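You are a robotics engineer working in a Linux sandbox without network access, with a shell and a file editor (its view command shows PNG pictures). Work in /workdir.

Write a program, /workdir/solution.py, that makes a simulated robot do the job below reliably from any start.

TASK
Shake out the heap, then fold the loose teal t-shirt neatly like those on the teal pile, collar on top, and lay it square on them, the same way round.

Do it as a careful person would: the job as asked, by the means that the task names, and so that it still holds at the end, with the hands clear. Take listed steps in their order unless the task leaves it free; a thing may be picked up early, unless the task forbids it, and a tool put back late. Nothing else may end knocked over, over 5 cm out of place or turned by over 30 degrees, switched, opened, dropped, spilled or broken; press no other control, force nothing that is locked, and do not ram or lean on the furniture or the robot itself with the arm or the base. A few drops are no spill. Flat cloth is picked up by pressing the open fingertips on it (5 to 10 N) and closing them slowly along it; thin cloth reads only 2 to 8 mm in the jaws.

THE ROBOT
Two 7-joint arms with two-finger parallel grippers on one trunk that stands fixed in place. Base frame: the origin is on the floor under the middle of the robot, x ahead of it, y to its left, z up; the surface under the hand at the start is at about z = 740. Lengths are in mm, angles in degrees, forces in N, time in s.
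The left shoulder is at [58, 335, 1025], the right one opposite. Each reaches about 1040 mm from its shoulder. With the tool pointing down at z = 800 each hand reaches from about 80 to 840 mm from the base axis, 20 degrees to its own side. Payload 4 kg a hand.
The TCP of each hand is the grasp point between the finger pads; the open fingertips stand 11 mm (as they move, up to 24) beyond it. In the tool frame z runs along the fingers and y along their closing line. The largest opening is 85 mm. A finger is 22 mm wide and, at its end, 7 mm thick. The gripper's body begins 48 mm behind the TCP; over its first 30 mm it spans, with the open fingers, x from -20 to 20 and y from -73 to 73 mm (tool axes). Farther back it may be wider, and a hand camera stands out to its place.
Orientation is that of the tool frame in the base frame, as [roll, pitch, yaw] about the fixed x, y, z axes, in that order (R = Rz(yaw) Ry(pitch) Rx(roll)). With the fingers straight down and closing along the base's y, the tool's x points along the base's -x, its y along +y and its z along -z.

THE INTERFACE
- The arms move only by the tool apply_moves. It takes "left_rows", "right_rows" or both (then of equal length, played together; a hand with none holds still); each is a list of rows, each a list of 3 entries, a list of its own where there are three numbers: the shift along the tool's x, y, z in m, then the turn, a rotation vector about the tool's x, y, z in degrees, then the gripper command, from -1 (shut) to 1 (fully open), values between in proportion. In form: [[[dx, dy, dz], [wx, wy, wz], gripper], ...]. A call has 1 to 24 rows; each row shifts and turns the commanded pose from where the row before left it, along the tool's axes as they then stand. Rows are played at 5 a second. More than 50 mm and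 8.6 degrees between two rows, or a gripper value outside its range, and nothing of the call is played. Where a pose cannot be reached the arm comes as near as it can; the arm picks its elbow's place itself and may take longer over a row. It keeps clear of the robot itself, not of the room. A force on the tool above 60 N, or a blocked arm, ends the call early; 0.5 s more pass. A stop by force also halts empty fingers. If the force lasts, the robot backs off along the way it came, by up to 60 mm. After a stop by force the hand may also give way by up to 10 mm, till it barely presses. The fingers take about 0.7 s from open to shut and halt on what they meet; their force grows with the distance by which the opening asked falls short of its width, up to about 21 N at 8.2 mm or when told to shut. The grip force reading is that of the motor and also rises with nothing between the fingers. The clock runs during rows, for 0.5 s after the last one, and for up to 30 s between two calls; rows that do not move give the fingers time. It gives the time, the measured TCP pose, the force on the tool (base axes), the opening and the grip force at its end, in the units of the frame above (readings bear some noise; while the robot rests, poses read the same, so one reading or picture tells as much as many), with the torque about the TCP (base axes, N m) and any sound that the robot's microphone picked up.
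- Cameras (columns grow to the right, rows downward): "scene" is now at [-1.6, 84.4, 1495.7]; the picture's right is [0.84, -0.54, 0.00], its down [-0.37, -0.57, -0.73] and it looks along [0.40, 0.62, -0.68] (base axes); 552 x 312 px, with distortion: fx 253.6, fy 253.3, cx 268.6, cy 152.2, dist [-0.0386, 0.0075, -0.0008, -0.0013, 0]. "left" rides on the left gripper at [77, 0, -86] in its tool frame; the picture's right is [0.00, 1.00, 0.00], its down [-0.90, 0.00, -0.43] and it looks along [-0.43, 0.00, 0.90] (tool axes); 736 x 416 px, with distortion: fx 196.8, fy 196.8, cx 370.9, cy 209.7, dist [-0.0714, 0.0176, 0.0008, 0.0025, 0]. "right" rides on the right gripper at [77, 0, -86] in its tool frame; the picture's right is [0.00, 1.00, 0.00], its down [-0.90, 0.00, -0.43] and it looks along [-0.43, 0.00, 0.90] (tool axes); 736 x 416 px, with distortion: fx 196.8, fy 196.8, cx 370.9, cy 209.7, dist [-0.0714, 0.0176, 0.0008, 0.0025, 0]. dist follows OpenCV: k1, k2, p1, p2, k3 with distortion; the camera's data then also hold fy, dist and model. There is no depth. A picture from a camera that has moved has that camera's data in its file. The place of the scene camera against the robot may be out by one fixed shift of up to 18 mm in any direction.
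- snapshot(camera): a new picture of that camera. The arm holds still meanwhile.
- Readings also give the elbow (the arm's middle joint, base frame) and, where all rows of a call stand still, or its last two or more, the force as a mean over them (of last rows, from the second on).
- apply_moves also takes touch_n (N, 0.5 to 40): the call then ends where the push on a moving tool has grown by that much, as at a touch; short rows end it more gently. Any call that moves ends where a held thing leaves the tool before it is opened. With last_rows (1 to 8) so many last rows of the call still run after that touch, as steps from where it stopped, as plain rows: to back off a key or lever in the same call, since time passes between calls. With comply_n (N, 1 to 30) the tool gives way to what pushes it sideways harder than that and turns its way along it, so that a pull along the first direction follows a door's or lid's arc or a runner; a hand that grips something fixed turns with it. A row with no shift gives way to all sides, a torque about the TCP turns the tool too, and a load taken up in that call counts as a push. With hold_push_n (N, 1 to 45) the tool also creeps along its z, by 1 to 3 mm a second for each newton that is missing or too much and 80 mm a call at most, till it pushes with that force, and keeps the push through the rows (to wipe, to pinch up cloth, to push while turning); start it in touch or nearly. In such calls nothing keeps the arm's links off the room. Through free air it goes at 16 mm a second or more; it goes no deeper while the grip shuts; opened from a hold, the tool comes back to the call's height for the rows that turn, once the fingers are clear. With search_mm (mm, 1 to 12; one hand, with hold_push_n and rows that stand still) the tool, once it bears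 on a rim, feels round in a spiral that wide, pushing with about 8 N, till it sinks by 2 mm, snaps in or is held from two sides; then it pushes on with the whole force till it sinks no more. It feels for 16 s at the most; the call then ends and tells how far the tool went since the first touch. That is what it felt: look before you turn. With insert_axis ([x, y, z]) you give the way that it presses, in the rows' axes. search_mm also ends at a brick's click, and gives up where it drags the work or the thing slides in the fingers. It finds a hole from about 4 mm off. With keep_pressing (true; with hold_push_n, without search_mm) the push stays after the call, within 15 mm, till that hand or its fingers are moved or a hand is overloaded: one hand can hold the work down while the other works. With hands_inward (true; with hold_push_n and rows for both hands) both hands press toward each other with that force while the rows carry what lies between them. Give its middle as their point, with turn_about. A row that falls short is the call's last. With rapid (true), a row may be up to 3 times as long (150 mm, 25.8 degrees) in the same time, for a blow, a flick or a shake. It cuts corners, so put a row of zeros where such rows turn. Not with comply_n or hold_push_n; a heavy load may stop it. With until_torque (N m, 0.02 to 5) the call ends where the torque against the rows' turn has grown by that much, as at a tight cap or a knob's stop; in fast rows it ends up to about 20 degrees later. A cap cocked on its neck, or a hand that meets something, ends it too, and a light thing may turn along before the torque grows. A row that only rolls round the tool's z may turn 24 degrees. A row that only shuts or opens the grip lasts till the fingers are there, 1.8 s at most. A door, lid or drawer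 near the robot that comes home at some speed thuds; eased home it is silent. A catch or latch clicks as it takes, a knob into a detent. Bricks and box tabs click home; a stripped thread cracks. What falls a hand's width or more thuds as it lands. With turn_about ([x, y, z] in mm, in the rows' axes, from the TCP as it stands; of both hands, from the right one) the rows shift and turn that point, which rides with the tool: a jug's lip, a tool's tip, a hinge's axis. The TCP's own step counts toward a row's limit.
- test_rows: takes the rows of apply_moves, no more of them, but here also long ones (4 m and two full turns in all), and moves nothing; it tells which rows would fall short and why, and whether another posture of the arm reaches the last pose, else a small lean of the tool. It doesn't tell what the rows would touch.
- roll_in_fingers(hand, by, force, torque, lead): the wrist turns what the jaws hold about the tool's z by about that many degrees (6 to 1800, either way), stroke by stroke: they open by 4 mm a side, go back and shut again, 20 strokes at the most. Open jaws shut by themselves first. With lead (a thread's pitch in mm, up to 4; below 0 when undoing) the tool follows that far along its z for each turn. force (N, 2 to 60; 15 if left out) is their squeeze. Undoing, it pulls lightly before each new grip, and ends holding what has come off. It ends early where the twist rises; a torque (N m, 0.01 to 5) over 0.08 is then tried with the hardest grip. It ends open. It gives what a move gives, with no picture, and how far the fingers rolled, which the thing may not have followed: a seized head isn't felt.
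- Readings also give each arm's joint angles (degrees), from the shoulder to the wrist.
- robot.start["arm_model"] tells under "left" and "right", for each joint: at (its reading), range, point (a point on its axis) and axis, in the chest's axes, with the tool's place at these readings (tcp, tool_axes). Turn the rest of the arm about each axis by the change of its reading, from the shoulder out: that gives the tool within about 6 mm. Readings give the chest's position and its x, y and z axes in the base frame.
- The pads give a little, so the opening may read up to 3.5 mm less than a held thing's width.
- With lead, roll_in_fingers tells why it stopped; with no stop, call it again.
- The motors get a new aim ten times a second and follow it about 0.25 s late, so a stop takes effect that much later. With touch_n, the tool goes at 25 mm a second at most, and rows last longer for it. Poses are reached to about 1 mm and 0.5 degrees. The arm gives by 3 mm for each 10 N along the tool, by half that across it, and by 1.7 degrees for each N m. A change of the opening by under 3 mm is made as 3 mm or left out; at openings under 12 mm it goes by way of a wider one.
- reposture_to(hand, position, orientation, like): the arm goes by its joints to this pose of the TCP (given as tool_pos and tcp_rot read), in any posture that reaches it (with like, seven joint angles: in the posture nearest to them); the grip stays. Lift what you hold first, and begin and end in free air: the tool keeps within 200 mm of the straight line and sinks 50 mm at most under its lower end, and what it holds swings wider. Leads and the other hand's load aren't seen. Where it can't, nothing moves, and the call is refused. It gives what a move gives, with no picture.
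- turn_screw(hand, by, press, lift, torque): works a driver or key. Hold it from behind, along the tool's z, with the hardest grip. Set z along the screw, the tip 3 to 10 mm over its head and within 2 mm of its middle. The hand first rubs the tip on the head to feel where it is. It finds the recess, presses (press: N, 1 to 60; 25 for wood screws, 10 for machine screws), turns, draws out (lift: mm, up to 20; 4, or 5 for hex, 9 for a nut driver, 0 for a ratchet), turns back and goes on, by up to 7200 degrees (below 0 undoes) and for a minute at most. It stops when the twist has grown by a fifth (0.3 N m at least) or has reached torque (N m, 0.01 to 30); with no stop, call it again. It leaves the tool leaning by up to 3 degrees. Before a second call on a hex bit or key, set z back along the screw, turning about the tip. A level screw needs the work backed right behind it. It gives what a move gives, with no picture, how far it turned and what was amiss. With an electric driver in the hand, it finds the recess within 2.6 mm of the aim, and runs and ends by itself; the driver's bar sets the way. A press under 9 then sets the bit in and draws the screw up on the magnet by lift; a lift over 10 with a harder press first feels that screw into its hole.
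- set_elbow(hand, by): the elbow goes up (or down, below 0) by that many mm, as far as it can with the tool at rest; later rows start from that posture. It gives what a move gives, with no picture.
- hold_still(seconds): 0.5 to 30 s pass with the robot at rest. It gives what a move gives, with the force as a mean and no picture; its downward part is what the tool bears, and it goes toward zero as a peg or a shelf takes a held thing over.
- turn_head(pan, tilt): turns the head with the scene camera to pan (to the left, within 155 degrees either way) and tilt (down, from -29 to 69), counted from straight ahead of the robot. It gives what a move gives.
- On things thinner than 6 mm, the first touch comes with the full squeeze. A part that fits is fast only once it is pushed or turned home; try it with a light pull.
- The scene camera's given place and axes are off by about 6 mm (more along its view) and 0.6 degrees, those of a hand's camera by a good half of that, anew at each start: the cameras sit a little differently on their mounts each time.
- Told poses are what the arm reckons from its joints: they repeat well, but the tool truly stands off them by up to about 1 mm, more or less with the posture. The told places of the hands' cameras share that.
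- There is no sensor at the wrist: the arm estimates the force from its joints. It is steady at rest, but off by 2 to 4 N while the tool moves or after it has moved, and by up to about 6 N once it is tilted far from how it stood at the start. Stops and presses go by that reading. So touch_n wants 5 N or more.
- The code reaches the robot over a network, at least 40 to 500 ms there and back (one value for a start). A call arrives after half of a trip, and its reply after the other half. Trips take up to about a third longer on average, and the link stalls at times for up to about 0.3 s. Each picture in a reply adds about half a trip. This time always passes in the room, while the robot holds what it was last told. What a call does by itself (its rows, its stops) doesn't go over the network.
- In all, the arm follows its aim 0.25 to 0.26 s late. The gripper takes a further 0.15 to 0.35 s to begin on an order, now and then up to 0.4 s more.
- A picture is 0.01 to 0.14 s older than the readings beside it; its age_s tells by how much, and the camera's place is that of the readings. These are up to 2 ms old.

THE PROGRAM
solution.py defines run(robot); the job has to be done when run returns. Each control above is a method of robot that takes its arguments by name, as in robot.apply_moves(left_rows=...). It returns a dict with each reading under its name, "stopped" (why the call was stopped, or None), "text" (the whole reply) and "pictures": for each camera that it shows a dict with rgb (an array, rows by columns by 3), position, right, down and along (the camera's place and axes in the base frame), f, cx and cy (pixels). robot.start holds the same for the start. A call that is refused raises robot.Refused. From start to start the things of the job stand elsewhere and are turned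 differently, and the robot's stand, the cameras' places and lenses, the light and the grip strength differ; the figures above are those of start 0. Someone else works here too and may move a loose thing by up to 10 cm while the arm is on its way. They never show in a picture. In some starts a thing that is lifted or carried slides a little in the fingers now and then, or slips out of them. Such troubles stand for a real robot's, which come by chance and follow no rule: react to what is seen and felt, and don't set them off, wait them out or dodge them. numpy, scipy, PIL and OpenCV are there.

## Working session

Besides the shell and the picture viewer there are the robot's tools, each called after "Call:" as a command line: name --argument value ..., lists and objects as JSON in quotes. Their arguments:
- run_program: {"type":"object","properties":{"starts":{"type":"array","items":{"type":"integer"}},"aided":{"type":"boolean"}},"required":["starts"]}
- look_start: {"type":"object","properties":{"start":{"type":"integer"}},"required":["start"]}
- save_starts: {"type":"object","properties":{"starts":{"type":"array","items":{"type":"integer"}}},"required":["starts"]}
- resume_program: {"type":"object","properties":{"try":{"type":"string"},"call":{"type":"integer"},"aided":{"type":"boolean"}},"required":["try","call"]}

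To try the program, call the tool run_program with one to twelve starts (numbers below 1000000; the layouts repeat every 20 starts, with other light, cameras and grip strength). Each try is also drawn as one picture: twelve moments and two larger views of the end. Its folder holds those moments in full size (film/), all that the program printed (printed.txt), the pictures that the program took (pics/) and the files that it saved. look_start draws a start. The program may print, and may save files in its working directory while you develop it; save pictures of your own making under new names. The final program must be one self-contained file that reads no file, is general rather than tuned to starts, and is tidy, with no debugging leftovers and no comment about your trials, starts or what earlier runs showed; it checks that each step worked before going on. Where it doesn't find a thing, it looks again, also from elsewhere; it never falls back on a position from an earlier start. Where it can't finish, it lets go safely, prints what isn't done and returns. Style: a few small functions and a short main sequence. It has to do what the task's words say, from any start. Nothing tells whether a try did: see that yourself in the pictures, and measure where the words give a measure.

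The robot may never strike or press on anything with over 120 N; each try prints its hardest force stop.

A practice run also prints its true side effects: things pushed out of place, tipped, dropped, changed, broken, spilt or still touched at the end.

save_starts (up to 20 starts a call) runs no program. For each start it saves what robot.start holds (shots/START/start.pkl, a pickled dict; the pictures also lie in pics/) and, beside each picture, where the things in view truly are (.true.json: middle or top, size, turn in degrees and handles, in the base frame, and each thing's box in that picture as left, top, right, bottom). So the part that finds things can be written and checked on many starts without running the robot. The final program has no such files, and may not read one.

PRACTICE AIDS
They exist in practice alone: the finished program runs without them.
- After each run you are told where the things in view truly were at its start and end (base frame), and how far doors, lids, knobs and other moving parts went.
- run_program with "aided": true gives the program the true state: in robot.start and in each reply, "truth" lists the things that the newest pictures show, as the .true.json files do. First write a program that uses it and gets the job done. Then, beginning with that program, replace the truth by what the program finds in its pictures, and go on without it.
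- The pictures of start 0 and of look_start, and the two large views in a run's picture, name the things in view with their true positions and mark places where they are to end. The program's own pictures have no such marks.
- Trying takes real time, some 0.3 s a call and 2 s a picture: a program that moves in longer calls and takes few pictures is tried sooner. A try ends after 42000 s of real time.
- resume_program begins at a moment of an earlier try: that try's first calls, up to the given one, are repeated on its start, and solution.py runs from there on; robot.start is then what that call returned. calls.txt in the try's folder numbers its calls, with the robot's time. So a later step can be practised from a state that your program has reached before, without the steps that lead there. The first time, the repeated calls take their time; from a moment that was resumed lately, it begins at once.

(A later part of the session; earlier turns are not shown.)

```bash
cd /workdir/dev; cat main.py
```

```text
"""Shakes out a t-shirt, folds it and lays it on the pile of folded ones."""
import cv2
import numpy as np
from numpy.linalg import norm
from scipy.interpolate import CubicHermiteSpline
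from scipy.spatial.transform import Rotation

HANDS = ('left', 'right')
SHOULDER = {'left': np.array([58., 335.]), 'right': np.array([58., -335.])}
SHOULDER_HEIGHT, HAND = 1025, 325     # HAND: from the wrist to the fingertips
DOWN = Rotation.from_euler('xyz', [180, 0, 180], degrees=True)
TABLE = 740.5
NIP = 42                      # opening of the fingers for a pinch
MIDDLE = 192                  # y of the work spot, which both hands reach
CELL, CORNER = 2.5, np.array([200., -180.])    # grid of the top views



def mirrored(half):
    return np.array(half + [(x, -y) for x, y in half[::-1]], float)


# Outlines of the shirt: x runs from the hem to the collar, y across.
SHIRT = mirrored([(0, 174), (288, 174), (280, 215), (358, 268), (432, 145), (472, 55), (460, 25)])
BODY = SHIRT * [1, .8]
LENGTH, WIDTH = 236, 208      # of a folded shirt
PACKET = mirrored([(-120, 60), (-114, 93), (-20, 104), (90, 103), (104, 85), (113, 55)])
STRIP = mirrored([(0, 98), (452, 105), (480, 57), (468, 25)])
PILE_HEIGHT, FOLD, SHAPE, RISE, GRASP, END = 41, 226, .5, .92, (72, 56, 7, 14), 40


def unit(vector):
    return vector / max(norm(vector), 1e-9)


def heading(vector):
    return np.degrees(np.arctan2(vector[1], vector[0]))


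def turned(points, angle):
    c, s = np.cos(np.radians(angle)), np.sin(np.radians(angle))
    return np.asarray(points, float) @ np.array([[c, s], [-s, c]])


def placed(points, pose):
    return turned(points, pose[2]) + pose[:2]


def local(points, pose):
    return turned(points - pose[:2], -pose[2])


# ---------------------------------------------------------------- arms

def finger_length(opening):
    """How far the fingertips stand beyond the TCP."""
    return np.sqrt(57.15 ** 2 - (opening / 2 - 5) ** 2) - 33.15


def strain(hand, point, leans, liked=(0, 0)):
    """How awkward it is for an arm to reach a point with each of some leans of the fingers."""
    tilt = np.radians(norm(leans, axis=-1))
    level = norm(point[:2] - SHOULDER[hand] - HAND * np.radians(leans) * np.sinc(tilt / np.pi)[..., None], axis=-1)
    above = point[2] + HAND * np.cos(tilt) - SHOULDER_HEIGHT
    return (np.radians(norm(leans - liked, axis=-1)) ** 2 + (np.maximum(np.hypot(level, above) - 665, 0) / 45) ** 2
            + (np.maximum(340 + max(above.max(), 0) / 4 - level, 0) / 130) ** 2)


def easy_lean(hand, point):
    """The lean of the fingers (a level vector, in degrees) that keeps a point well in reach."""
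    leans = np.arange(-35, 66, .25)[:, None] * unit(point[:2] - SHOULDER[hand])
    return leans[np.argmin(strain(hand, point, leans))]


def square_on(hand, point, closing, yaw, splay):
    """A yaw near a given one, and a lean, at which level fingertips close about along a direction."""
    yaws, tilts = np.mgrid[-330:-29:5, -44:45:2]
    yaws = yaws + heading(point - SHOULDER[hand])
    leans = tilts[..., None] * np.dstack([np.cos(np.radians(yaws)), np.sin(np.radians(yaws))])
    askew = np.sin(np.radians(yaws + 90 - heading(closing)))
    best = np.argmin(strain(hand, np.array([*point, TABLE]), leans, splay) + 2 * askew ** 2 + ((yaws - yaw) / 260) ** 2)
    return yaws.flat[best], leans.reshape(-1, 2)[best]


def spot(hand, xy, height, yaw=-180, opening=0, lean=None, splay=None):
    """A waypoint: fingertip place, yaw, opening, and lean beyond the easy one."""
    point = np.array([*xy, TABLE + height])
    bearing = heading(point[:2] - SHOULDER[hand])
    if splay is not None and norm(splay) > 0:
        leans = np.mgrid[-40:41, -40:41].reshape(2, -1).T + easy_lean(hand, point)
        lean = leans[np.argmin(strain(hand, point, leans, splay))]
    extra = (0, 0) if lean is None else lean - easy_lean(hand, point)
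    return np.array([*point, np.clip(yaw, bearing - 340, bearing - 20), opening, *extra])


def shifted(way, xy=(0, 0), up=0, opening=None):
    way = way + [*xy, up, 0, 0, 0, 0]
    way[4] = way[4] if opening is None else opening
    return way


def tool_pose(hand, way):
    lean = easy_lean(hand, way) + way[5:]
    turn = (Rotation.from_rotvec([lean[1], -lean[0], 0], degrees=True)
            * Rotation.from_euler('z', way[3], degrees=True) * DOWN)
    return way[:3] - turn.apply([0, 0, finger_length(way[4])]), turn


class Arms:
    """Plays waypoints on both arms and keeps track of the commanded poses."""

    def __init__(self, robot):
        self.robot, self.state = robot, robot.start
        self.aim = {hand: self.measured(hand, -160, 85) for hand in HANDS}

    def measured(self, hand, near_yaw, opening):
        turn = Rotation.from_euler('xyz', self.state[hand + '_tcp_rot'], degrees=True)
        axis = turn.apply([0, 0, 1.])
        lean = unit(axis[:2]) * np.degrees(np.arccos(np.clip(-axis[2], -1, 1)))
        upright = Rotation.from_rotvec([-lean[1], lean[0], 0], degrees=True) * turn * DOWN.inv()
        yaw = (upright.as_rotvec(degrees=True)[2] - near_yaw + 180) % 360 - 180 + near_yaw
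        tip = self.state[hand + '_tool_pos'] + axis * finger_length(opening)
        return spot(hand, tip[:2], tip[2] - TABLE, yaw, opening, lean)

    def width(self, hand):
        return self.state[hand + '_grip_width']

    def push(self, hand):
        return self.state[hand + '_wrist_force'][2]

    def rows(self, hand, start, end, count):
        ways = np.linspace(start, end, count + 1)
        poses = [tool_pose(hand, way) for way in ways]
        return [[(turn.inv().apply(there - here) / 1000).tolist(),
                 (turn.inv() * next_turn).as_rotvec(degrees=True).tolist(),
                 float(np.clip(way[4] / 42.5 - 1, -1, 1))]
                for (here, turn), (there, next_turn), way in zip(poses, poses[1:], ways[1:])]

    def plan(self, ways, step, grip_step):
        """The rows that lead through the waypoints, with the aims after each."""
        at, plan = self.aim, []
        limits = np.array([step / 1000, 12 if step > 49 else 8.4])
        for ends in zip(*ways.values()):
            ends = dict(zip(ways, ends))
            count, need = 0, max(1, *(abs(ends[h][4] - at[h][4]) / grip_step for h in ways))
            while need > count:
                count = int(np.ceil(need))
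                rows = {h: self.rows(h, at[h], ends[h], count) for h in ways}
                need = count * max((norm(row[:2], axis=1) / limits).max() for h in ways for row in rows[h])
            plan += [{h: (rows[h][i], at[h] + (ends[h] - at[h]) * (i + 1) / count) for h in ways}
                     for i in range(count)]
            at = ends
        return plan

    def move(self, ways, step=80, grip_step=85, **options):
        """Moves hands together through their waypoints; tells whether they got to the end."""
        if step > 49:
            options['rapid'] = True
        plan = self.plan(ways, step, grip_step)
        while plan:
            part, plan = plan[:24], plan[24:]
            self.state = self.robot.apply_moves(**{h + '_rows': [p[h][0] for p in part] for h in ways}, **options)
            for hand in ways:
                aim = part[-1][hand][1]
                now = self.measured(hand, aim[3], aim[4])
                resting = aim[2] < TABLE + 25 and norm(now[:4] - aim[:4]) < 9
                self.aim[hand] = aim if resting and not self.state['stopped'] else now
            if self.state['stopped']:
                return False
        return True

    def reach(self, ways, **options):
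        """As move, but goes on to the last waypoints after a stop."""
        if not self.move(ways, **options):
            self.move({hand: way[-1:] for hand, way in ways.items()}, **options)


# ---------------------------------------------------------------- seeing

def top_view(picture, height):
    """The picture as seen from straight above, on a level plane; rows run along y."""
    x, y = np.meshgrid(np.arange(350) * CELL + CORNER[0], np.arange(560) * CELL + CORNER[1])
    rays = np.dstack([x, y, np.full(x.shape, TABLE + height)]) - picture['position']
    depth = np.maximum(rays @ picture['along'], 1)
    u, v = rays @ picture['right'] / depth, rays @ picture['down'] / depth
    k1, k2, p1, p2, k3 = picture['dist']
    r2 = u * u + v * v
    gain = 1 + r2 * (k1 + r2 * (k2 + r2 * k3))
    cols = (u * gain + 2 * p1 * u * v + p2 * (r2 + 2 * u * u)) * picture['f'] + picture['cx']
    rows = (v * gain + 2 * p2 * u * v + p1 * (r2 + 2 * v * v)) * picture['fy'] + picture['cy']
    return cv2.remap(picture['rgb'], np.float32(cols), np.float32(rows), cv2.INTER_LINEAR)


def disc(radius):
    size = 2 * round(radius / CELL) + 1
    return cv2.getStructuringElement(cv2.MORPH_ELLIPSE, (size, size))


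def outlines(mask):
    return cv2.findContours(mask, cv2.RETR_EXTERNAL, cv2.CHAIN_APPROX_NONE)[0]


class Patch:
    """One piece of teal cloth in a top view: its rim, its inside and its print, as points."""

    def __init__(self, contour, printed):
        mask = cv2.drawContours(np.zeros(printed.shape, np.uint8), [contour], 0, 1, -1)
        self.rim = max(outlines(mask), key=len)[:, 0] * CELL + CORNER
        self.inside = np.argwhere(mask)[:, ::-1] * CELL + CORNER
        self.print = np.argwhere(cv2.erode(mask, disc(8)) & printed)[:, ::-1] * CELL + CORNER
        self.centre = self.inside.mean(0)
        self.area = len(self.inside) * CELL ** 2
        self.face_up = len(self.print) * CELL ** 2 > 700

    def corner(self, near, outward, radius=60):
        """The point of the rim around a place that juts out farthest in a direction."""
        away = norm(self.rim - near, axis=1)
        rim = self.rim[away < max(radius, away.min() + 15)]
        return rim[np.argmax(rim @ outward)]

    def inward(self, point):
        return unit(self.inside[norm(self.inside - point, axis=1) < 45].mean(0) - point)


def patches(picture, height=3, folded=False):
    """The teal things in a picture. The print of a folded shirt runs to its edge, so its hull is taken."""
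    view = top_view(picture, height).astype(np.float32)
    grey = np.median(view[view.min(2) > 30], axis=0)
    red, green, blue = cv2.split(cv2.GaussianBlur(view * (grey.mean() / grey), (0, 0), 0.8))
    cyan = (green + blue) / 2
    teal = cv2.morphologyEx(np.uint8(cyan - red > 0.26 * cyan + 4), cv2.MORPH_OPEN, disc(3))
    printed = (teal == 0) & (red > 1.7 * np.median(red[teal > 0]))
    found = [c for c in outlines(cv2.morphologyEx(teal, cv2.MORPH_CLOSE, disc(8))) if cv2.contourArea(c) * CELL ** 2 > 9000]
    return [Patch(cv2.convexHull(c) if folded else c, printed) for c in found]


def distance_map(outline):
    """Distance from an outline, above zero outside of it, on a grid of 2 mm round the origin."""
    mask = cv2.fillPoly(np.zeros((800, 800), np.uint8), [np.int32(np.round(outline / 2 + 400))], 1)
    return 2 * (cv2.distanceTransform(1 - mask, cv2.DIST_L2, 5) - cv2.distanceTransform(mask, cv2.DIST_L2, 5))


def read_map(grid, points):
    index = np.clip(np.int32(points / 2 + 400.5), 0, 799)
    return grid[index[..., 1], index[..., 0]]


def fit(patch, outline, guess=None):
    """The pose (x, y, angle) at which an outline follows most of a patch's rim, and that share."""
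    gaps = distance_map(outline)
    middle = np.argwhere(gaps < 0)[:, ::-1].mean(0) * 2 - 800
    rim = patch.rim[::max(1, len(patch.rim) // 150)]
    centre, angle = (patch.centre, 0) if guess is None else (placed(middle, guess), guess[2])
    for step, turns in ((16, np.arange(0, 360, 5) if guess is None else np.arange(-15, 16, 5)),
                        (5, np.arange(-6, 7, 1.5)), (1.5, np.arange(-2, 2.1, .5))):
        reward = np.exp(-(gaps / (9 + step)) ** 2) - np.clip(gaps / 60 - .15, 0, .6)
        shifts = np.mgrid[-5:6, -5:6].reshape(2, -1).T * step
        scores = np.array([read_map(reward, turned(rim - centre - shifts[:, None], -angle - turn) + middle).mean(1)
                           for turn in turns])
        i, j = np.unravel_index(np.argmax(scores), scores.shape)
        centre, angle = centre + shifts[j], angle + turns[i]
    return np.array([*(centre - turned(middle, angle)), (angle + 180) % 360 - 180]), scores.max()


def misfit(patch, outline, pose):
    """How far a patch sticks out of an outline, and how far it falls short of it."""
    edge = np.concatenate([np.linspace(a, b, 12) for a, b in zip(outline, np.roll(outline, 1, 0))])
    return (read_map(distance_map(outline), local(patch.rim, pose)).max(),
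            read_map(distance_map(local(patch.rim, pose)), edge).max())


class Trouble(Exception):
    """A step cannot be done."""


def look(arms, over=(480, 230), height=500):
    """Takes the hands out of the way and a picture from above with the left one."""
    ends = {'left': spot('left', over, height, -180, 85), 'right': spot('right', (520, -130), 230, -180, 85)}
    arms.reach({hand: [end] for hand, end in ends.items()})
    return arms.robot.snapshot(camera='left')['pictures']['left']


def pile_pose(patch):
    """The pose of a folded shirt, its angle toward the collar; the print lies by the fold."""
    toward = heading(patch.centre - patch.print.mean(0))
    return fit(patch, PACKET, np.array([*patch.centre, toward]))[0]


def find_pile(arms, near=None):
    """The pile's patch and pose: of the teal things, the one most like a folded shirt."""
    views = [((470, 520), 500), ((420, 680), 450), ((520, 300), 500)]
    for over, height in views if near is None else [(near[:2] - (25, 0), 330)] + views:
        found = [(p, pile_pose(p)) for p in patches(look(arms, over, height), PILE_HEIGHT - 8, True) if p.face_up]
        found = [(sum(misfit(p, PACKET, pose)), p, pose) for p, pose in found
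                 if near is None or norm(pose[:2] - near[:2]) < 150]
        if found and min(f[0] for f in found) < 70:
            return min(found, key=lambda f: f[0])[1:]
    raise Trouble('the pile is not to be seen')


def find_shirt(arms, pile, height=3, folded=False):
    for over in ((480, 230), (420, 150), (560, 400)):
        found = [p for p in patches(look(arms, over), height, folded) if norm(p.centre - pile[:2]) > 140]
        if found:
            return max(found, key=lambda patch: patch.area)
    raise Trouble('the loose shirt is not to be seen')


# ---------------------------------------------------------------- handling cloth

def awkward(edges):
    """How much the arms must cross or overreach to take two edges, the first with the left hand."""
    (left, _), (right, _) = edges
    reach = max(norm(left - SHOULDER['left']), norm(right - SHOULDER['right']))
    return max(right[1] - left[1] + 60, 0) + 2 * max(reach - 840, 0) + (right[1] - left[1]) / 50


def pinch(arms, edges, yaws=(-170, -140), opening=NIP, depth=36, dip=0, force=9):
    """Presses on the cloth inside of each (edge, inward) and gathers it; tells whether all hands hold it."""
    press, gather = {}, {}
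    for hand, (edge, inward), yaw in zip(HANDS, edges, yaws):
        point = edge + inward * (depth - opening / 2)
        yaw, lean = square_on(hand, point, inward, yaw, splay(hand, dict(zip(HANDS, (e[0] for e in edges)))))
        closing = turned([0, 1], yaw)
        closing *= closing @ inward
        gather[hand] = closing * opening / 2
        height = 3 + 11 * np.sin(np.radians(norm(lean))) + opening / 2 * np.sin(np.radians(dip))
        press[hand] = spot(hand, point, height, yaw, opening, lean + dip * closing)
    arms.reach({h: [shifted(p, up=90), shifted(p, up=30), shifted(p, up=30)] for h, p in press.items()})
    idle = {hand: arms.push(hand) for hand in press}
    arms.move({h: [shifted(p, up=8), p, p] for h, p in press.items()}, step=25)
    for hand in press:
        press[hand] = shifted(press[hand], up=np.clip((arms.push(hand) - idle[hand] - force) / 3, -3.5, 12))
    shut = {h: shifted(p, gather[h], opening=0) for h, p in press.items()}
    arms.reach({h: [press[h], shut[h], shut[h]] for h in press}, step=25, grip_step=opening / 4.9)
    arms.reach({h: [shifted(shut[h], up=25)] for h in press}, step=26)
    if not holding(arms, press):
        let_go(arms, press)
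        return False
    return True


def holding(arms, hands=HANDS):
    return all(arms.width(hand) > 0.8 for hand in hands)


def let_go(arms, hands=HANDS, away=(0, 0)):
    """Opens the fingers, drawing them away from the cloth, and lifts them."""
    opened = {h: shifted(arms.aim[h], np.multiply(away, 22), opening=45) for h in hands}
    arms.reach({h: [way, way, shifted(way, np.multiply(away, 12), 40), shifted(way, np.multiply(away, 12), 88)]
                for h, way in opened.items()}, step=49, grip_step=23)


def splay(hand, points):
    """The lean that keeps a hand's wrist clear of the other one when they hold close together."""
    across = 2 * (np.mean(list(points.values()), axis=0) - points[hand])
    return unit(across) * np.clip((290 - norm(across)) / 8, 0, 15)


def carry(arms, pose, path, **options):
    """Moves both hands as one, from a pose through steps of (x, y, angle, height)."""
    ways = {hand: [] for hand in HANDS}
    for step in np.array(path, float):
        points = {hand: placed(local(arms.aim[hand][:2], pose), step) for hand in HANDS}
        for hand in HANDS:
            yaw = arms.aim[hand][3] + step[2] - pose[2]
            ways[hand].append(spot(hand, points[hand], step[3], yaw, splay=splay(hand, points)))
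    arms.reach(ways, **options)
    return holding(arms)


# ---------------------------------------------------------------- shaking out

def pick_heap(arms, patch):
    """Nips a few layers at the top of a heap with the left hand."""
    for height in (45, 30, 15, 4):
        way = spot('left', patch.centre, height, -180, 45)
        shut = shifted(way, opening=0)
        arms.reach({'left': [shifted(way, up=90)]})
        arms.reach({'left': [way, shut, shut, shifted(shut, up=90)]}, step=45, grip_step=23)
        if holding(arms, ['left']):
            return True
    return False


def trail(arms):
    """Shakes the shirt out from the left hand and trails it on the table, its lowest tip first."""
    top, end = np.array([830, 0]), np.array([350, 490])
    arms.reach({'left': [spot('left', (arms.aim['left'][:2] + top) / 2, 420), spot('left', top - (60, 0), 560)]})
    arms.reach({'left': [spot('left', top + (-60, y), 560) for y in (120, 0, 120, 0)]}, step=125)
    arms.reach({'left': [spot('left', top, 500), spot('left', end + (top - end) * .25, 60), spot('left', end, 15)]},
               step=65)
    let_go(arms, ['left'], unit(end - top))


def spread(arms, edges, slant=0):
    """Lifts the shirt taut by two edges, shakes it and draws it onto the table."""
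    skew = (heading(edges[0][0] - edges[1][0]) + 90) % 360 - 180
    if not pinch(arms, edges, (skew / 2 - 175, skew / 2 - 140)):
        return
    pose = np.array([*(arms.aim['left'][:2] + arms.aim['right'][:2]) / 2, skew])
    high = np.array([720, MIDDLE, 0])
    carry(arms, pose, [(*(pose + (high - pose) * f), 30 + 480 * f ** .7) for f in (.2, .45, .7, 1)])
    carry(arms, high, [(*(high + (x, 0, 0)), 510 + x / 3) for x in (-110, 0, -110, 0)], step=125)
    y = MIDDLE - 3.6 * slant
    carry(arms, high, [(880, y, slant, 470), (880, y, slant, 460), (455, y, slant, 50), (345, y, slant, 12)], step=60)
    let_go(arms, HANDS, (-1, 0))


def side_edges(patch, pose, side):
    """Where to take the hem and the sleeve on one side of the shirt, and how far those lie out of place."""
    edges, off = [], 0
    for x, y, outward, inset in ((0, 174, (-1, side), 14), (358, 268, (0, side), 0)):
        due = placed((x, side * y), pose)
        corner = patch.corner(due, turned(outward, pose[2]))
        edges.append((corner + turned((inset, 0), pose[2]), turned((0, -side), pose[2])))
        off += max(norm(corner - due) - 15, 0)
    return edges, off


def best_hold(patch, pose, taken):
    """Of a shirt that lies fairly open: the hold that lays it flattest, and face down if it can."""
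    shoulders = placed([(411, 190), (411, -190)], pose)
    nearest = patch.rim[norm(patch.rim[:, None] - shoulders, axis=2).argmin(0)]
    edges = [(point, turned((-1, 0), pose[2])) for point in nearest]
    off = 90 + np.maximum(norm(nearest - shoulders, axis=1) - 10, 0).sum()
    holds = [(off, 'top', edges[::order], 0) for order in (1, -1)]
    for side in (1, -1):
        edges, off = side_edges(patch, pose, side)
        for order in (1, -1):
            lands_face_up = patch.face_up == (side != order)
            holds.append((off + 45 * lands_face_up, side * (1 - 2 * patch.face_up), edges[::order], -10 * order))
    return min(holds, key=lambda hold: hold[0] + awkward(hold[2]) + 40 * taken[-2:].count(hold[1]))[1:]


def next_corners(patch, taken):
    """The corners to lift a crumpled shirt by, so that it opens further: none, one or two."""
    apart = norm(patch.rim[:, None] - patch.rim, axis=2)
    ends = patch.rim[list(np.unravel_index(np.argmax(apart), apart.shape))]
    depth = np.abs((patch.rim - ends[0]) @ turned(unit(ends[1] - ends[0]), 90))
    if apart.max() < 380 and taken[-1:] != ['heap']:
        return 'heap', []
    if depth.max() > 180 and apart.max() > 470 and taken[-2:] != ['corner'] * 2:
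        far = patch.rim[np.argmax(depth)]
        return 'corner', [far, min(ends, key=lambda end: abs(norm(end - far) - 390))]
    if taken[-1:] == ['tip'] and apart.max() > 480:
        return 'ends', list(ends)
    return 'tip', [min(ends, key=lambda end: end[1] - end[0])]


def lay_flat(arms, pile):
    """Lifts, shakes and lays the shirt until it lies flat and face down; gives its patch and pose."""
    taken = []
    for attempt in range(13):
        patch = find_shirt(arms, pile)
        pose, score = fit(patch, SHIRT)
        out, short = misfit(patch, SHIRT, pose)[0], misfit(patch, BODY, pose)[1]
        note('lay', patch, pose, SHIRT, score=score, out=out, short=short, area=patch.area, up=patch.face_up)
        if max(out, short) < 20 + 1.5 * attempt and not patch.face_up and abs(abs(pose[2]) - 90) < 20:
            return patch, pose
        if score > .4 and patch.area > 105000:
            kind, edges, slant = best_hold(patch, pose, taken)
        else:
            (kind, corners), slant = next_corners(patch, taken), 0
            edges = [(corner, patch.inward(corner)) for corner in corners]
            edges = min(edges, edges[::-1], key=awkward) if len(edges) == 2 else edges
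        note('hold %s' % kind, corners=[edge[0] for edge in edges])
        taken.append(kind)
        if len(edges) == 2:
            spread(arms, edges, slant)
        elif pinch(arms, edges) if edges else pick_heap(arms, patch):
            trail(arms)
    raise Trouble('the shirt would not lie flat')


# ---------------------------------------------------------------- folding

def swing(arms, goals, rise, height):
    """Carries what the hands hold over in an arc, sets it down and lets go."""
    shifts = {hand: goal - arms.aim[hand][:2] for hand, goal in goals.items()}
    arms.reach({hand: [spot(hand, arms.aim[hand][:2] + shift * (1 - np.cos(a)) / 2,
                            max(rise * norm(shift) / 2 * np.sin(a) ** (1 + SHAPE * (a > 1.6)), height + 12 * (a < 3)),
                            arms.aim[hand][3], splay=splay(hand, goals))
                       for a in np.linspace(0, np.pi, 9)[1:]] for hand, shift in shifts.items()}, step=45)
    held = holding(arms, goals)
    peek('scene')
    let_go(arms, goals, unit(sum(shifts.values())))
    return held


def fold_side(arms, patch, pose, side):
    """Folds a side with its sleeve onto the back."""
    edges = side_edges(patch, pose, side)[0]
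    if not pinch(arms, min(edges, edges[::-1], key=awkward), (-120, -120)):
        return False
    held = {hand: local(arms.aim[hand][:2], pose) for hand in HANDS}
    return swing(arms, {h: placed((x, side * (FOLD - 14 * (x < 200)) - y), pose) for h, (x, y) in held.items()}, .8, 12)


def end_edges(patch, pose, outward, across=84):
    """Two places on the end of a folded shirt that points in a direction, for the left and the right of it."""
    rim, edges = local(patch.rim, np.array([*pose[:2], outward])), []
    for y in (across, -across):
        x = rim[np.argmax(rim[:, 0] - 10 * np.maximum(np.abs(rim[:, 1] - y) - 5, 0)), 0]
        edges.append((placed((x, y), np.array([*pose[:2], outward])), turned((-1, 0), outward)))
    return edges


def fold_half(arms, patch, pose):
    """Folds the left end of the strip onto its right end."""
    collar_left = pose[2] > 0
    outward = pose[2] + 180 * (not collar_left)
    if not pinch(arms, end_edges(patch, pose, outward)[::-1], (-180, 0), END + 12, END, 4, 11):
        return False
    peek('left')
    held = {hand: local(arms.aim[hand][:2], pose) for hand in HANDS}
    return swing(arms, {h: placed(((484 if collar_left else 446) - x, y), pose) for h, (x, y) in held.items()}, RISE, 18)


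def slide_pile(arms, pose, goal):
    """Pushes the pile sideways with the open left hand, on a smooth curve from one pose to another."""
    side = np.sign(local(pose[:2], goal)[1])
    span = norm(goal[:2] - pose[:2])
    ends = [turned((0, -side * span), end[2]) for end in (pose, goal)]
    curve = CubicHermiteSpline([0, 1], [pose[:2], goal[:2]], ends)

    def behind(part, gap=0):
        ahead = unit(curve(part, 1))
        angle = (heading(ahead) + side * 90 + 180) % 360 - 180
        point = curve(part) - ahead * (WIDTH / 2 + 11 + gap)
        leans = np.arange(0 if side > 0 else 6, 45)[:, None] * turned((0, 1), angle)
        lean = leans[np.argmin(strain('left', np.array([*point, TABLE]), leans))]
        return spot('left', point, 6 + 11 * np.sin(np.radians(norm(lean))), angle - 90, 85, lean)

    first, last = behind(0, 35), behind(1, 35)
    arms.reach({'left': [shifted(first, up=140), shifted(first, up=70)]})
    arms.reach({'left': [first, behind(0, 10)]}, step=30)
    arms.reach({'left': [behind(part) for part in np.linspace(0, 1, int(span / 22) + 2)]}, step=30)
    arms.reach({'left': [last, shifted(last, up=140)]}, step=49)


def work_pose(home):
    """Where the pile is to stand while the shirt is laid on it, in reach of both hands."""
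    run = home[1] - 410
    straight = home[0] + run * np.tan(np.radians(home[2]))
    wanted = np.degrees(np.arctan2(np.clip(straight, 440, 500) - home[0], run))
    bearing = home[2] + np.clip(wanted - home[2], -run / 22, run / 22)
    return np.array([home[0] + run * np.tan(np.radians(bearing)), 410, 2 * bearing - home[2]])


def put_on_pile(arms, patch, pose, front_up, pile):
    """Lifts the folded shirt by its open end and lays it on the pile, fold first."""
    edges = end_edges(patch, pose, pose[2])
    if not pinch(arms, edges if front_up else edges[::-1], (-180, -180), *GRASP):
        return False
    peek('left', 'right')
    middle = (arms.aim['left'][:2] + arms.aim['right'][:2]) / 2
    fold = local(patch.rim, pose)[:, 0].min()
    hang = local(middle, pose)[0] - fold
    grip = np.array([*middle, pose[2] + 180 * (not front_up)])
    carry(arms, grip, [(*placed((fold + hang * np.cos(a), 0), pose), grip[2], 25 + hang * np.sin(a))
                       for a in np.radians([20, 45, 70, 90])], step=45)
    peek('scene')
    grip[:2] = placed((fold, 0), pose)
    top = PILE_HEIGHT + hang + 30
    path = [(*grip, top), (*placed((-LENGTH / 2 - 25, 0), pile), pile[2], top)]
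    carry(arms, grip, path, step=45)
    peek('scene')
    held = carry(arms, np.array(path[-1][:3]), lay_path(pile, hang), step=35)
    peek('scene')
    let_go(arms, HANDS, turned((1, 0), pile[2]))
    return held


def lay_path(pile, hang):
    return [(*placed((-LENGTH / 2 + x, 0), pile), pile[2], PILE_HEIGHT + height)
            for x, height in ((-15, hang - 5), (hang * .5, hang * .62), (hang - 25, 45), (hang, 14))]


def peek(*cameras):
    pass


def note(*things, **named):
    pass
```

```bash
cd /workdir/dev; cat x1.py hook.py b.sh r.sh two.sh; wc -l *.py
```

```text
def run(robot):
    global SHAPE, RISE, GRASP, END
    SHAPE, RISE = [(.5, .92), (0, .6), (0, .85)][START % 3]; GRASP = [(72, 56, 7, 14), (80, 66, 0, 12)][START // 3 % 2]; END = [40, 32][START // 6 % 2]
    arms = Arms(Logged(robot)); SEEN['robot'] = arms.robot; arms.robot.turn_head(pan=18, tilt=48)
    try: job(arms)
    except Trouble as e: log('TROUBLE', e)
    except Exception:
        import traceback; log(traceback.format_exc())
def show(name, patch, outline, pose, z, refit=True):
    pose, score = fit(patch, outline, pose) if refit else (pose, 0); out, short = misfit(patch, outline, pose); q = local(patch.rim, pose)
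    note(name, patch, pose, outline, score=score, out=out, short=short, z=z, x0=q[:, 0].min(), x1=q[:, 0].max(), y0=q[:, 1].min(), y1=q[:, 1].max()); return pose
def job(arms):
    p, home = find_pile(arms); note('pile', p, home, PACKET, z=33)
    patch, pose = lay_flat(arms, home); log('FLAT', SEEN['n'])
    far = 1 if pose[2] < 0 else -1
    for side in (far, -far):
        for k in range(3):
            done = fold_side(arms, patch, pose, side)
            patch = find_shirt(arms, home, 5)
            if done: break
        if side == far: show('side', patch, SHIRT, pose, 5, False)
    pose = show('strip', patch, STRIP, pose, 5); front_up = pose[2] > 0
    for k in range(2):
        if fold_half(arms, patch, pose): break
        patch = find_shirt(arms, home, 5)
    guess = np.array([*placed((115 if front_up else 360, 0), pose), pose[2] - 180 * front_up])
    patch = find_shirt(arms, home, 10, True); pose = show('packet', patch, PACKET, guess, 10)
    look(arms, pose[:2] - (45, 0), 260)
    p, home = find_pile(arms, home); show('home', p, PACKET, home, 33, False)
    goal = work_pose(home); log('goal', ints(goal)); slide_pile(arms, home, goal)
    p, pile = find_pile(arms, goal); show('work', p, PACKET, pile, 33, False)
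    for k in range(2):
        if put_on_pile(arms, patch, pose, front_up, pile): break
        patch = find_shirt(arms, pile, 10, True)
    for name, at in (('laid', pile), ('back', home)):
        if name == 'back': slide_pile(arms, pile, home)
        p = min(patches(look(arms, at[:2] - (25, 0), 330), 45, True), key=lambda p: norm(p.centre - at[:2])); show(name, p, PACKET, at, 45, False)


# ---- development hooks
import os, re, time
LOG = open('log.txt', 'w', buffering=1); START = int(re.search(r'start(\d+)', os.getcwd()).group(1)); SEEN = {'n': 0}
def log(*a, end='\n'): print(*a, file=LOG, end=end)
def ints(v): return ' '.join('%d' % round(float(x)) for x in np.ravel(v))
class Logged:
    def __init__(s, robot): s.r = robot; s.start = robot.start; s.Refused = robot.Refused; s.t = 0; s.n = 0
    def __getattr__(s, name):
        def call(**kw):
            t = time.time(); r = getattr(s.r, name)(**kw); s.n += 1
            if name == 'snapshot':
                SEEN['pic'] = r['pictures'][kw['camera']]; log('c%d snap' % s.n, end=' ')
                for x in r.get('truth') or []:
                    if x['name'] == 'teal t-shirt': SEEN['truth'] = x; log('truth', [ints(c) for c in x['own_corners']], 'neck', ints(x['neck']), 'open', x['lies_open'], 'top', x.get('top_z'), end=' ')
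                    elif x['name'].startswith('folded'): log('pile', ints(x['centre']), x['yaw'] + 90, end=' ')
                log(); return r
            log('c%d' % s.n, len(kw.get('left_rows', kw.get('right_rows', []))), 'real %.0f dt %.1f t %.0f' % (time.time() - t, r['time'] - s.t, r['time']), end=' '); s.t = r['time']
            for h in HANDS:
                if h + '_rows' in kw: log('|', h[0].upper(), ints(r[h + '_tool_pos']), 'F', ints(r[h + '_wrist_force']), 'w', r[h + '_grip_width'], 'q', ints(r[h + '_joint angles']), end=' ')
            extra = [l for l in r.get('text', '').split('\n') if l and not re.match(r'(time|left_|right_|chest|head|left joints|right joints|taken|truth|pictures)', l)]
            log(); extra and log('   NOTE', ' / '.join(extra)[:260]); return r
        return call
def note(what, patch=None, pose=None, outline=None, corners=None, **named):
    log('##', what, '' if pose is None else ints(pose), '' if corners is None else [ints(c) for c in corners], ' '.join('%s=%.2f' % kv for kv in named.items()))
    px = lambda p: np.int32((np.asarray(p) - CORNER) / CELL)
    if patch is not None:
        SEEN['n'] += 1; im = SEEN['im'] = top_view(SEEN['pic'], named.get('z', 3)).copy(); SEEN['c'] = patch.centre; SEEN['text'] = '%d.%d %s ' % (START, SEEN['n'], what) + ' '.join(('%.2f' if k == 'score' else '%.0f') % named[k] for k in ('score', 'out', 'short') if k in named)
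        if outline is not None:
            for a, b in zip(outline, np.roll(outline, 1, 0)):
                for p in px(placed(np.linspace(a, b, 2 + int(norm(a - b) / 7)), pose)): im[p[1] % 560, p[0] % 350] = 255, 60, 60
        for i, c in enumerate(SEEN.get('truth', {}).get('own_corners', [])): cv2.circle(im, tuple(map(int, px(c[:2]))), 2, (255, 160, 0) if i < 2 else (255, 0, 255), -1)
    if 'im' in SEEN and (patch is not None or corners is not None):
        for c in corners if corners is not None else []: cv2.circle(SEEN['im'], tuple(map(int, px(c))), 6, (255, 255, 0), 1)
        j = int(np.clip((SEEN['c'][1] + 180) / CELL - 150, 0, 260)); im = np.ascontiguousarray(SEEN['im'][j:j + 300, 10:290].transpose(1, 0, 2)[::-1, ::-1])
        cv2.putText(im, SEEN['text'], (3, 13), 0, .45, (255, 255, 0)); cv2.imwrite('v%02d.png' % SEEN['n'], im[..., ::-1])
def peek(*cameras):
    keep = SEEN.get('pic')
    for c in cameras: SEEN['robot'].snapshot(camera=c)
    SEEN['pic'] = keep
cd /workdir/dev; cat main.py hook.py ${1:-x1.py} > /tmp/p.py
# r.sh N.. : local runs, two at a time
cd /workdir/dev; for n in "$@"; do rm -rf /tmp/sim/start$n; done
printf '%s\n' "$@" | xargs -P 2 -I{} sh -c 'python sim.py /tmp/p.py {} > /tmp/o{}.txt 2>&1'
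for n in "$@"; do tail -n ${T:-6} /tmp/o$n.txt | cut -c1-130; done; python strip.py /tmp/sim/start%s "$@"
# two.sh script "listA" "listB"
cd /workdir/dev; python $1 0 "$2" & python $1 1 "$3"; wait
python -c "
import cv2,numpy as np
L=[cv2.imread('/tmp/b%d.jpg'%i) for i in (0,1)]; h=max(l.shape[0] for l in L); im=np.hstack([np.pad(l,((0,h-l.shape[0]),(0,6),(0,0))) for l in L]); k=min(1,1900/im.shape[1]); cv2.imwrite('/tmp/a.jpg',cv2.resize(im,None,fx=k,fy=k,interpolation=3))"
    23 ac.py
   241 cloth.py
    12 db.py
    20 dv.py
    32 e1.py
    15 e2.py
    13 ev.py
    61 exp1.py
    25 exp2.py
    79 exp3.py
    25 exp4.py
    15 exp5.py
    36 fake.py
    32 geo.py
    41 hook.py
   129 jit.py
    49 kin.py
   586 main.py
   586 main_r010.py
   428 main_v0.py
    18 ov.py
    12 pv.py
    82 rig.py
   195 sim.py
     9 strip.py
    12 t1.py
    19 t2.py
    37 t3.py
     5 t4.py
    15 t5.py
    18 t6.py
    28 tl.py
    25 tv.py
    37 x1.py
    37 x1_r010.py
  2997 total
```

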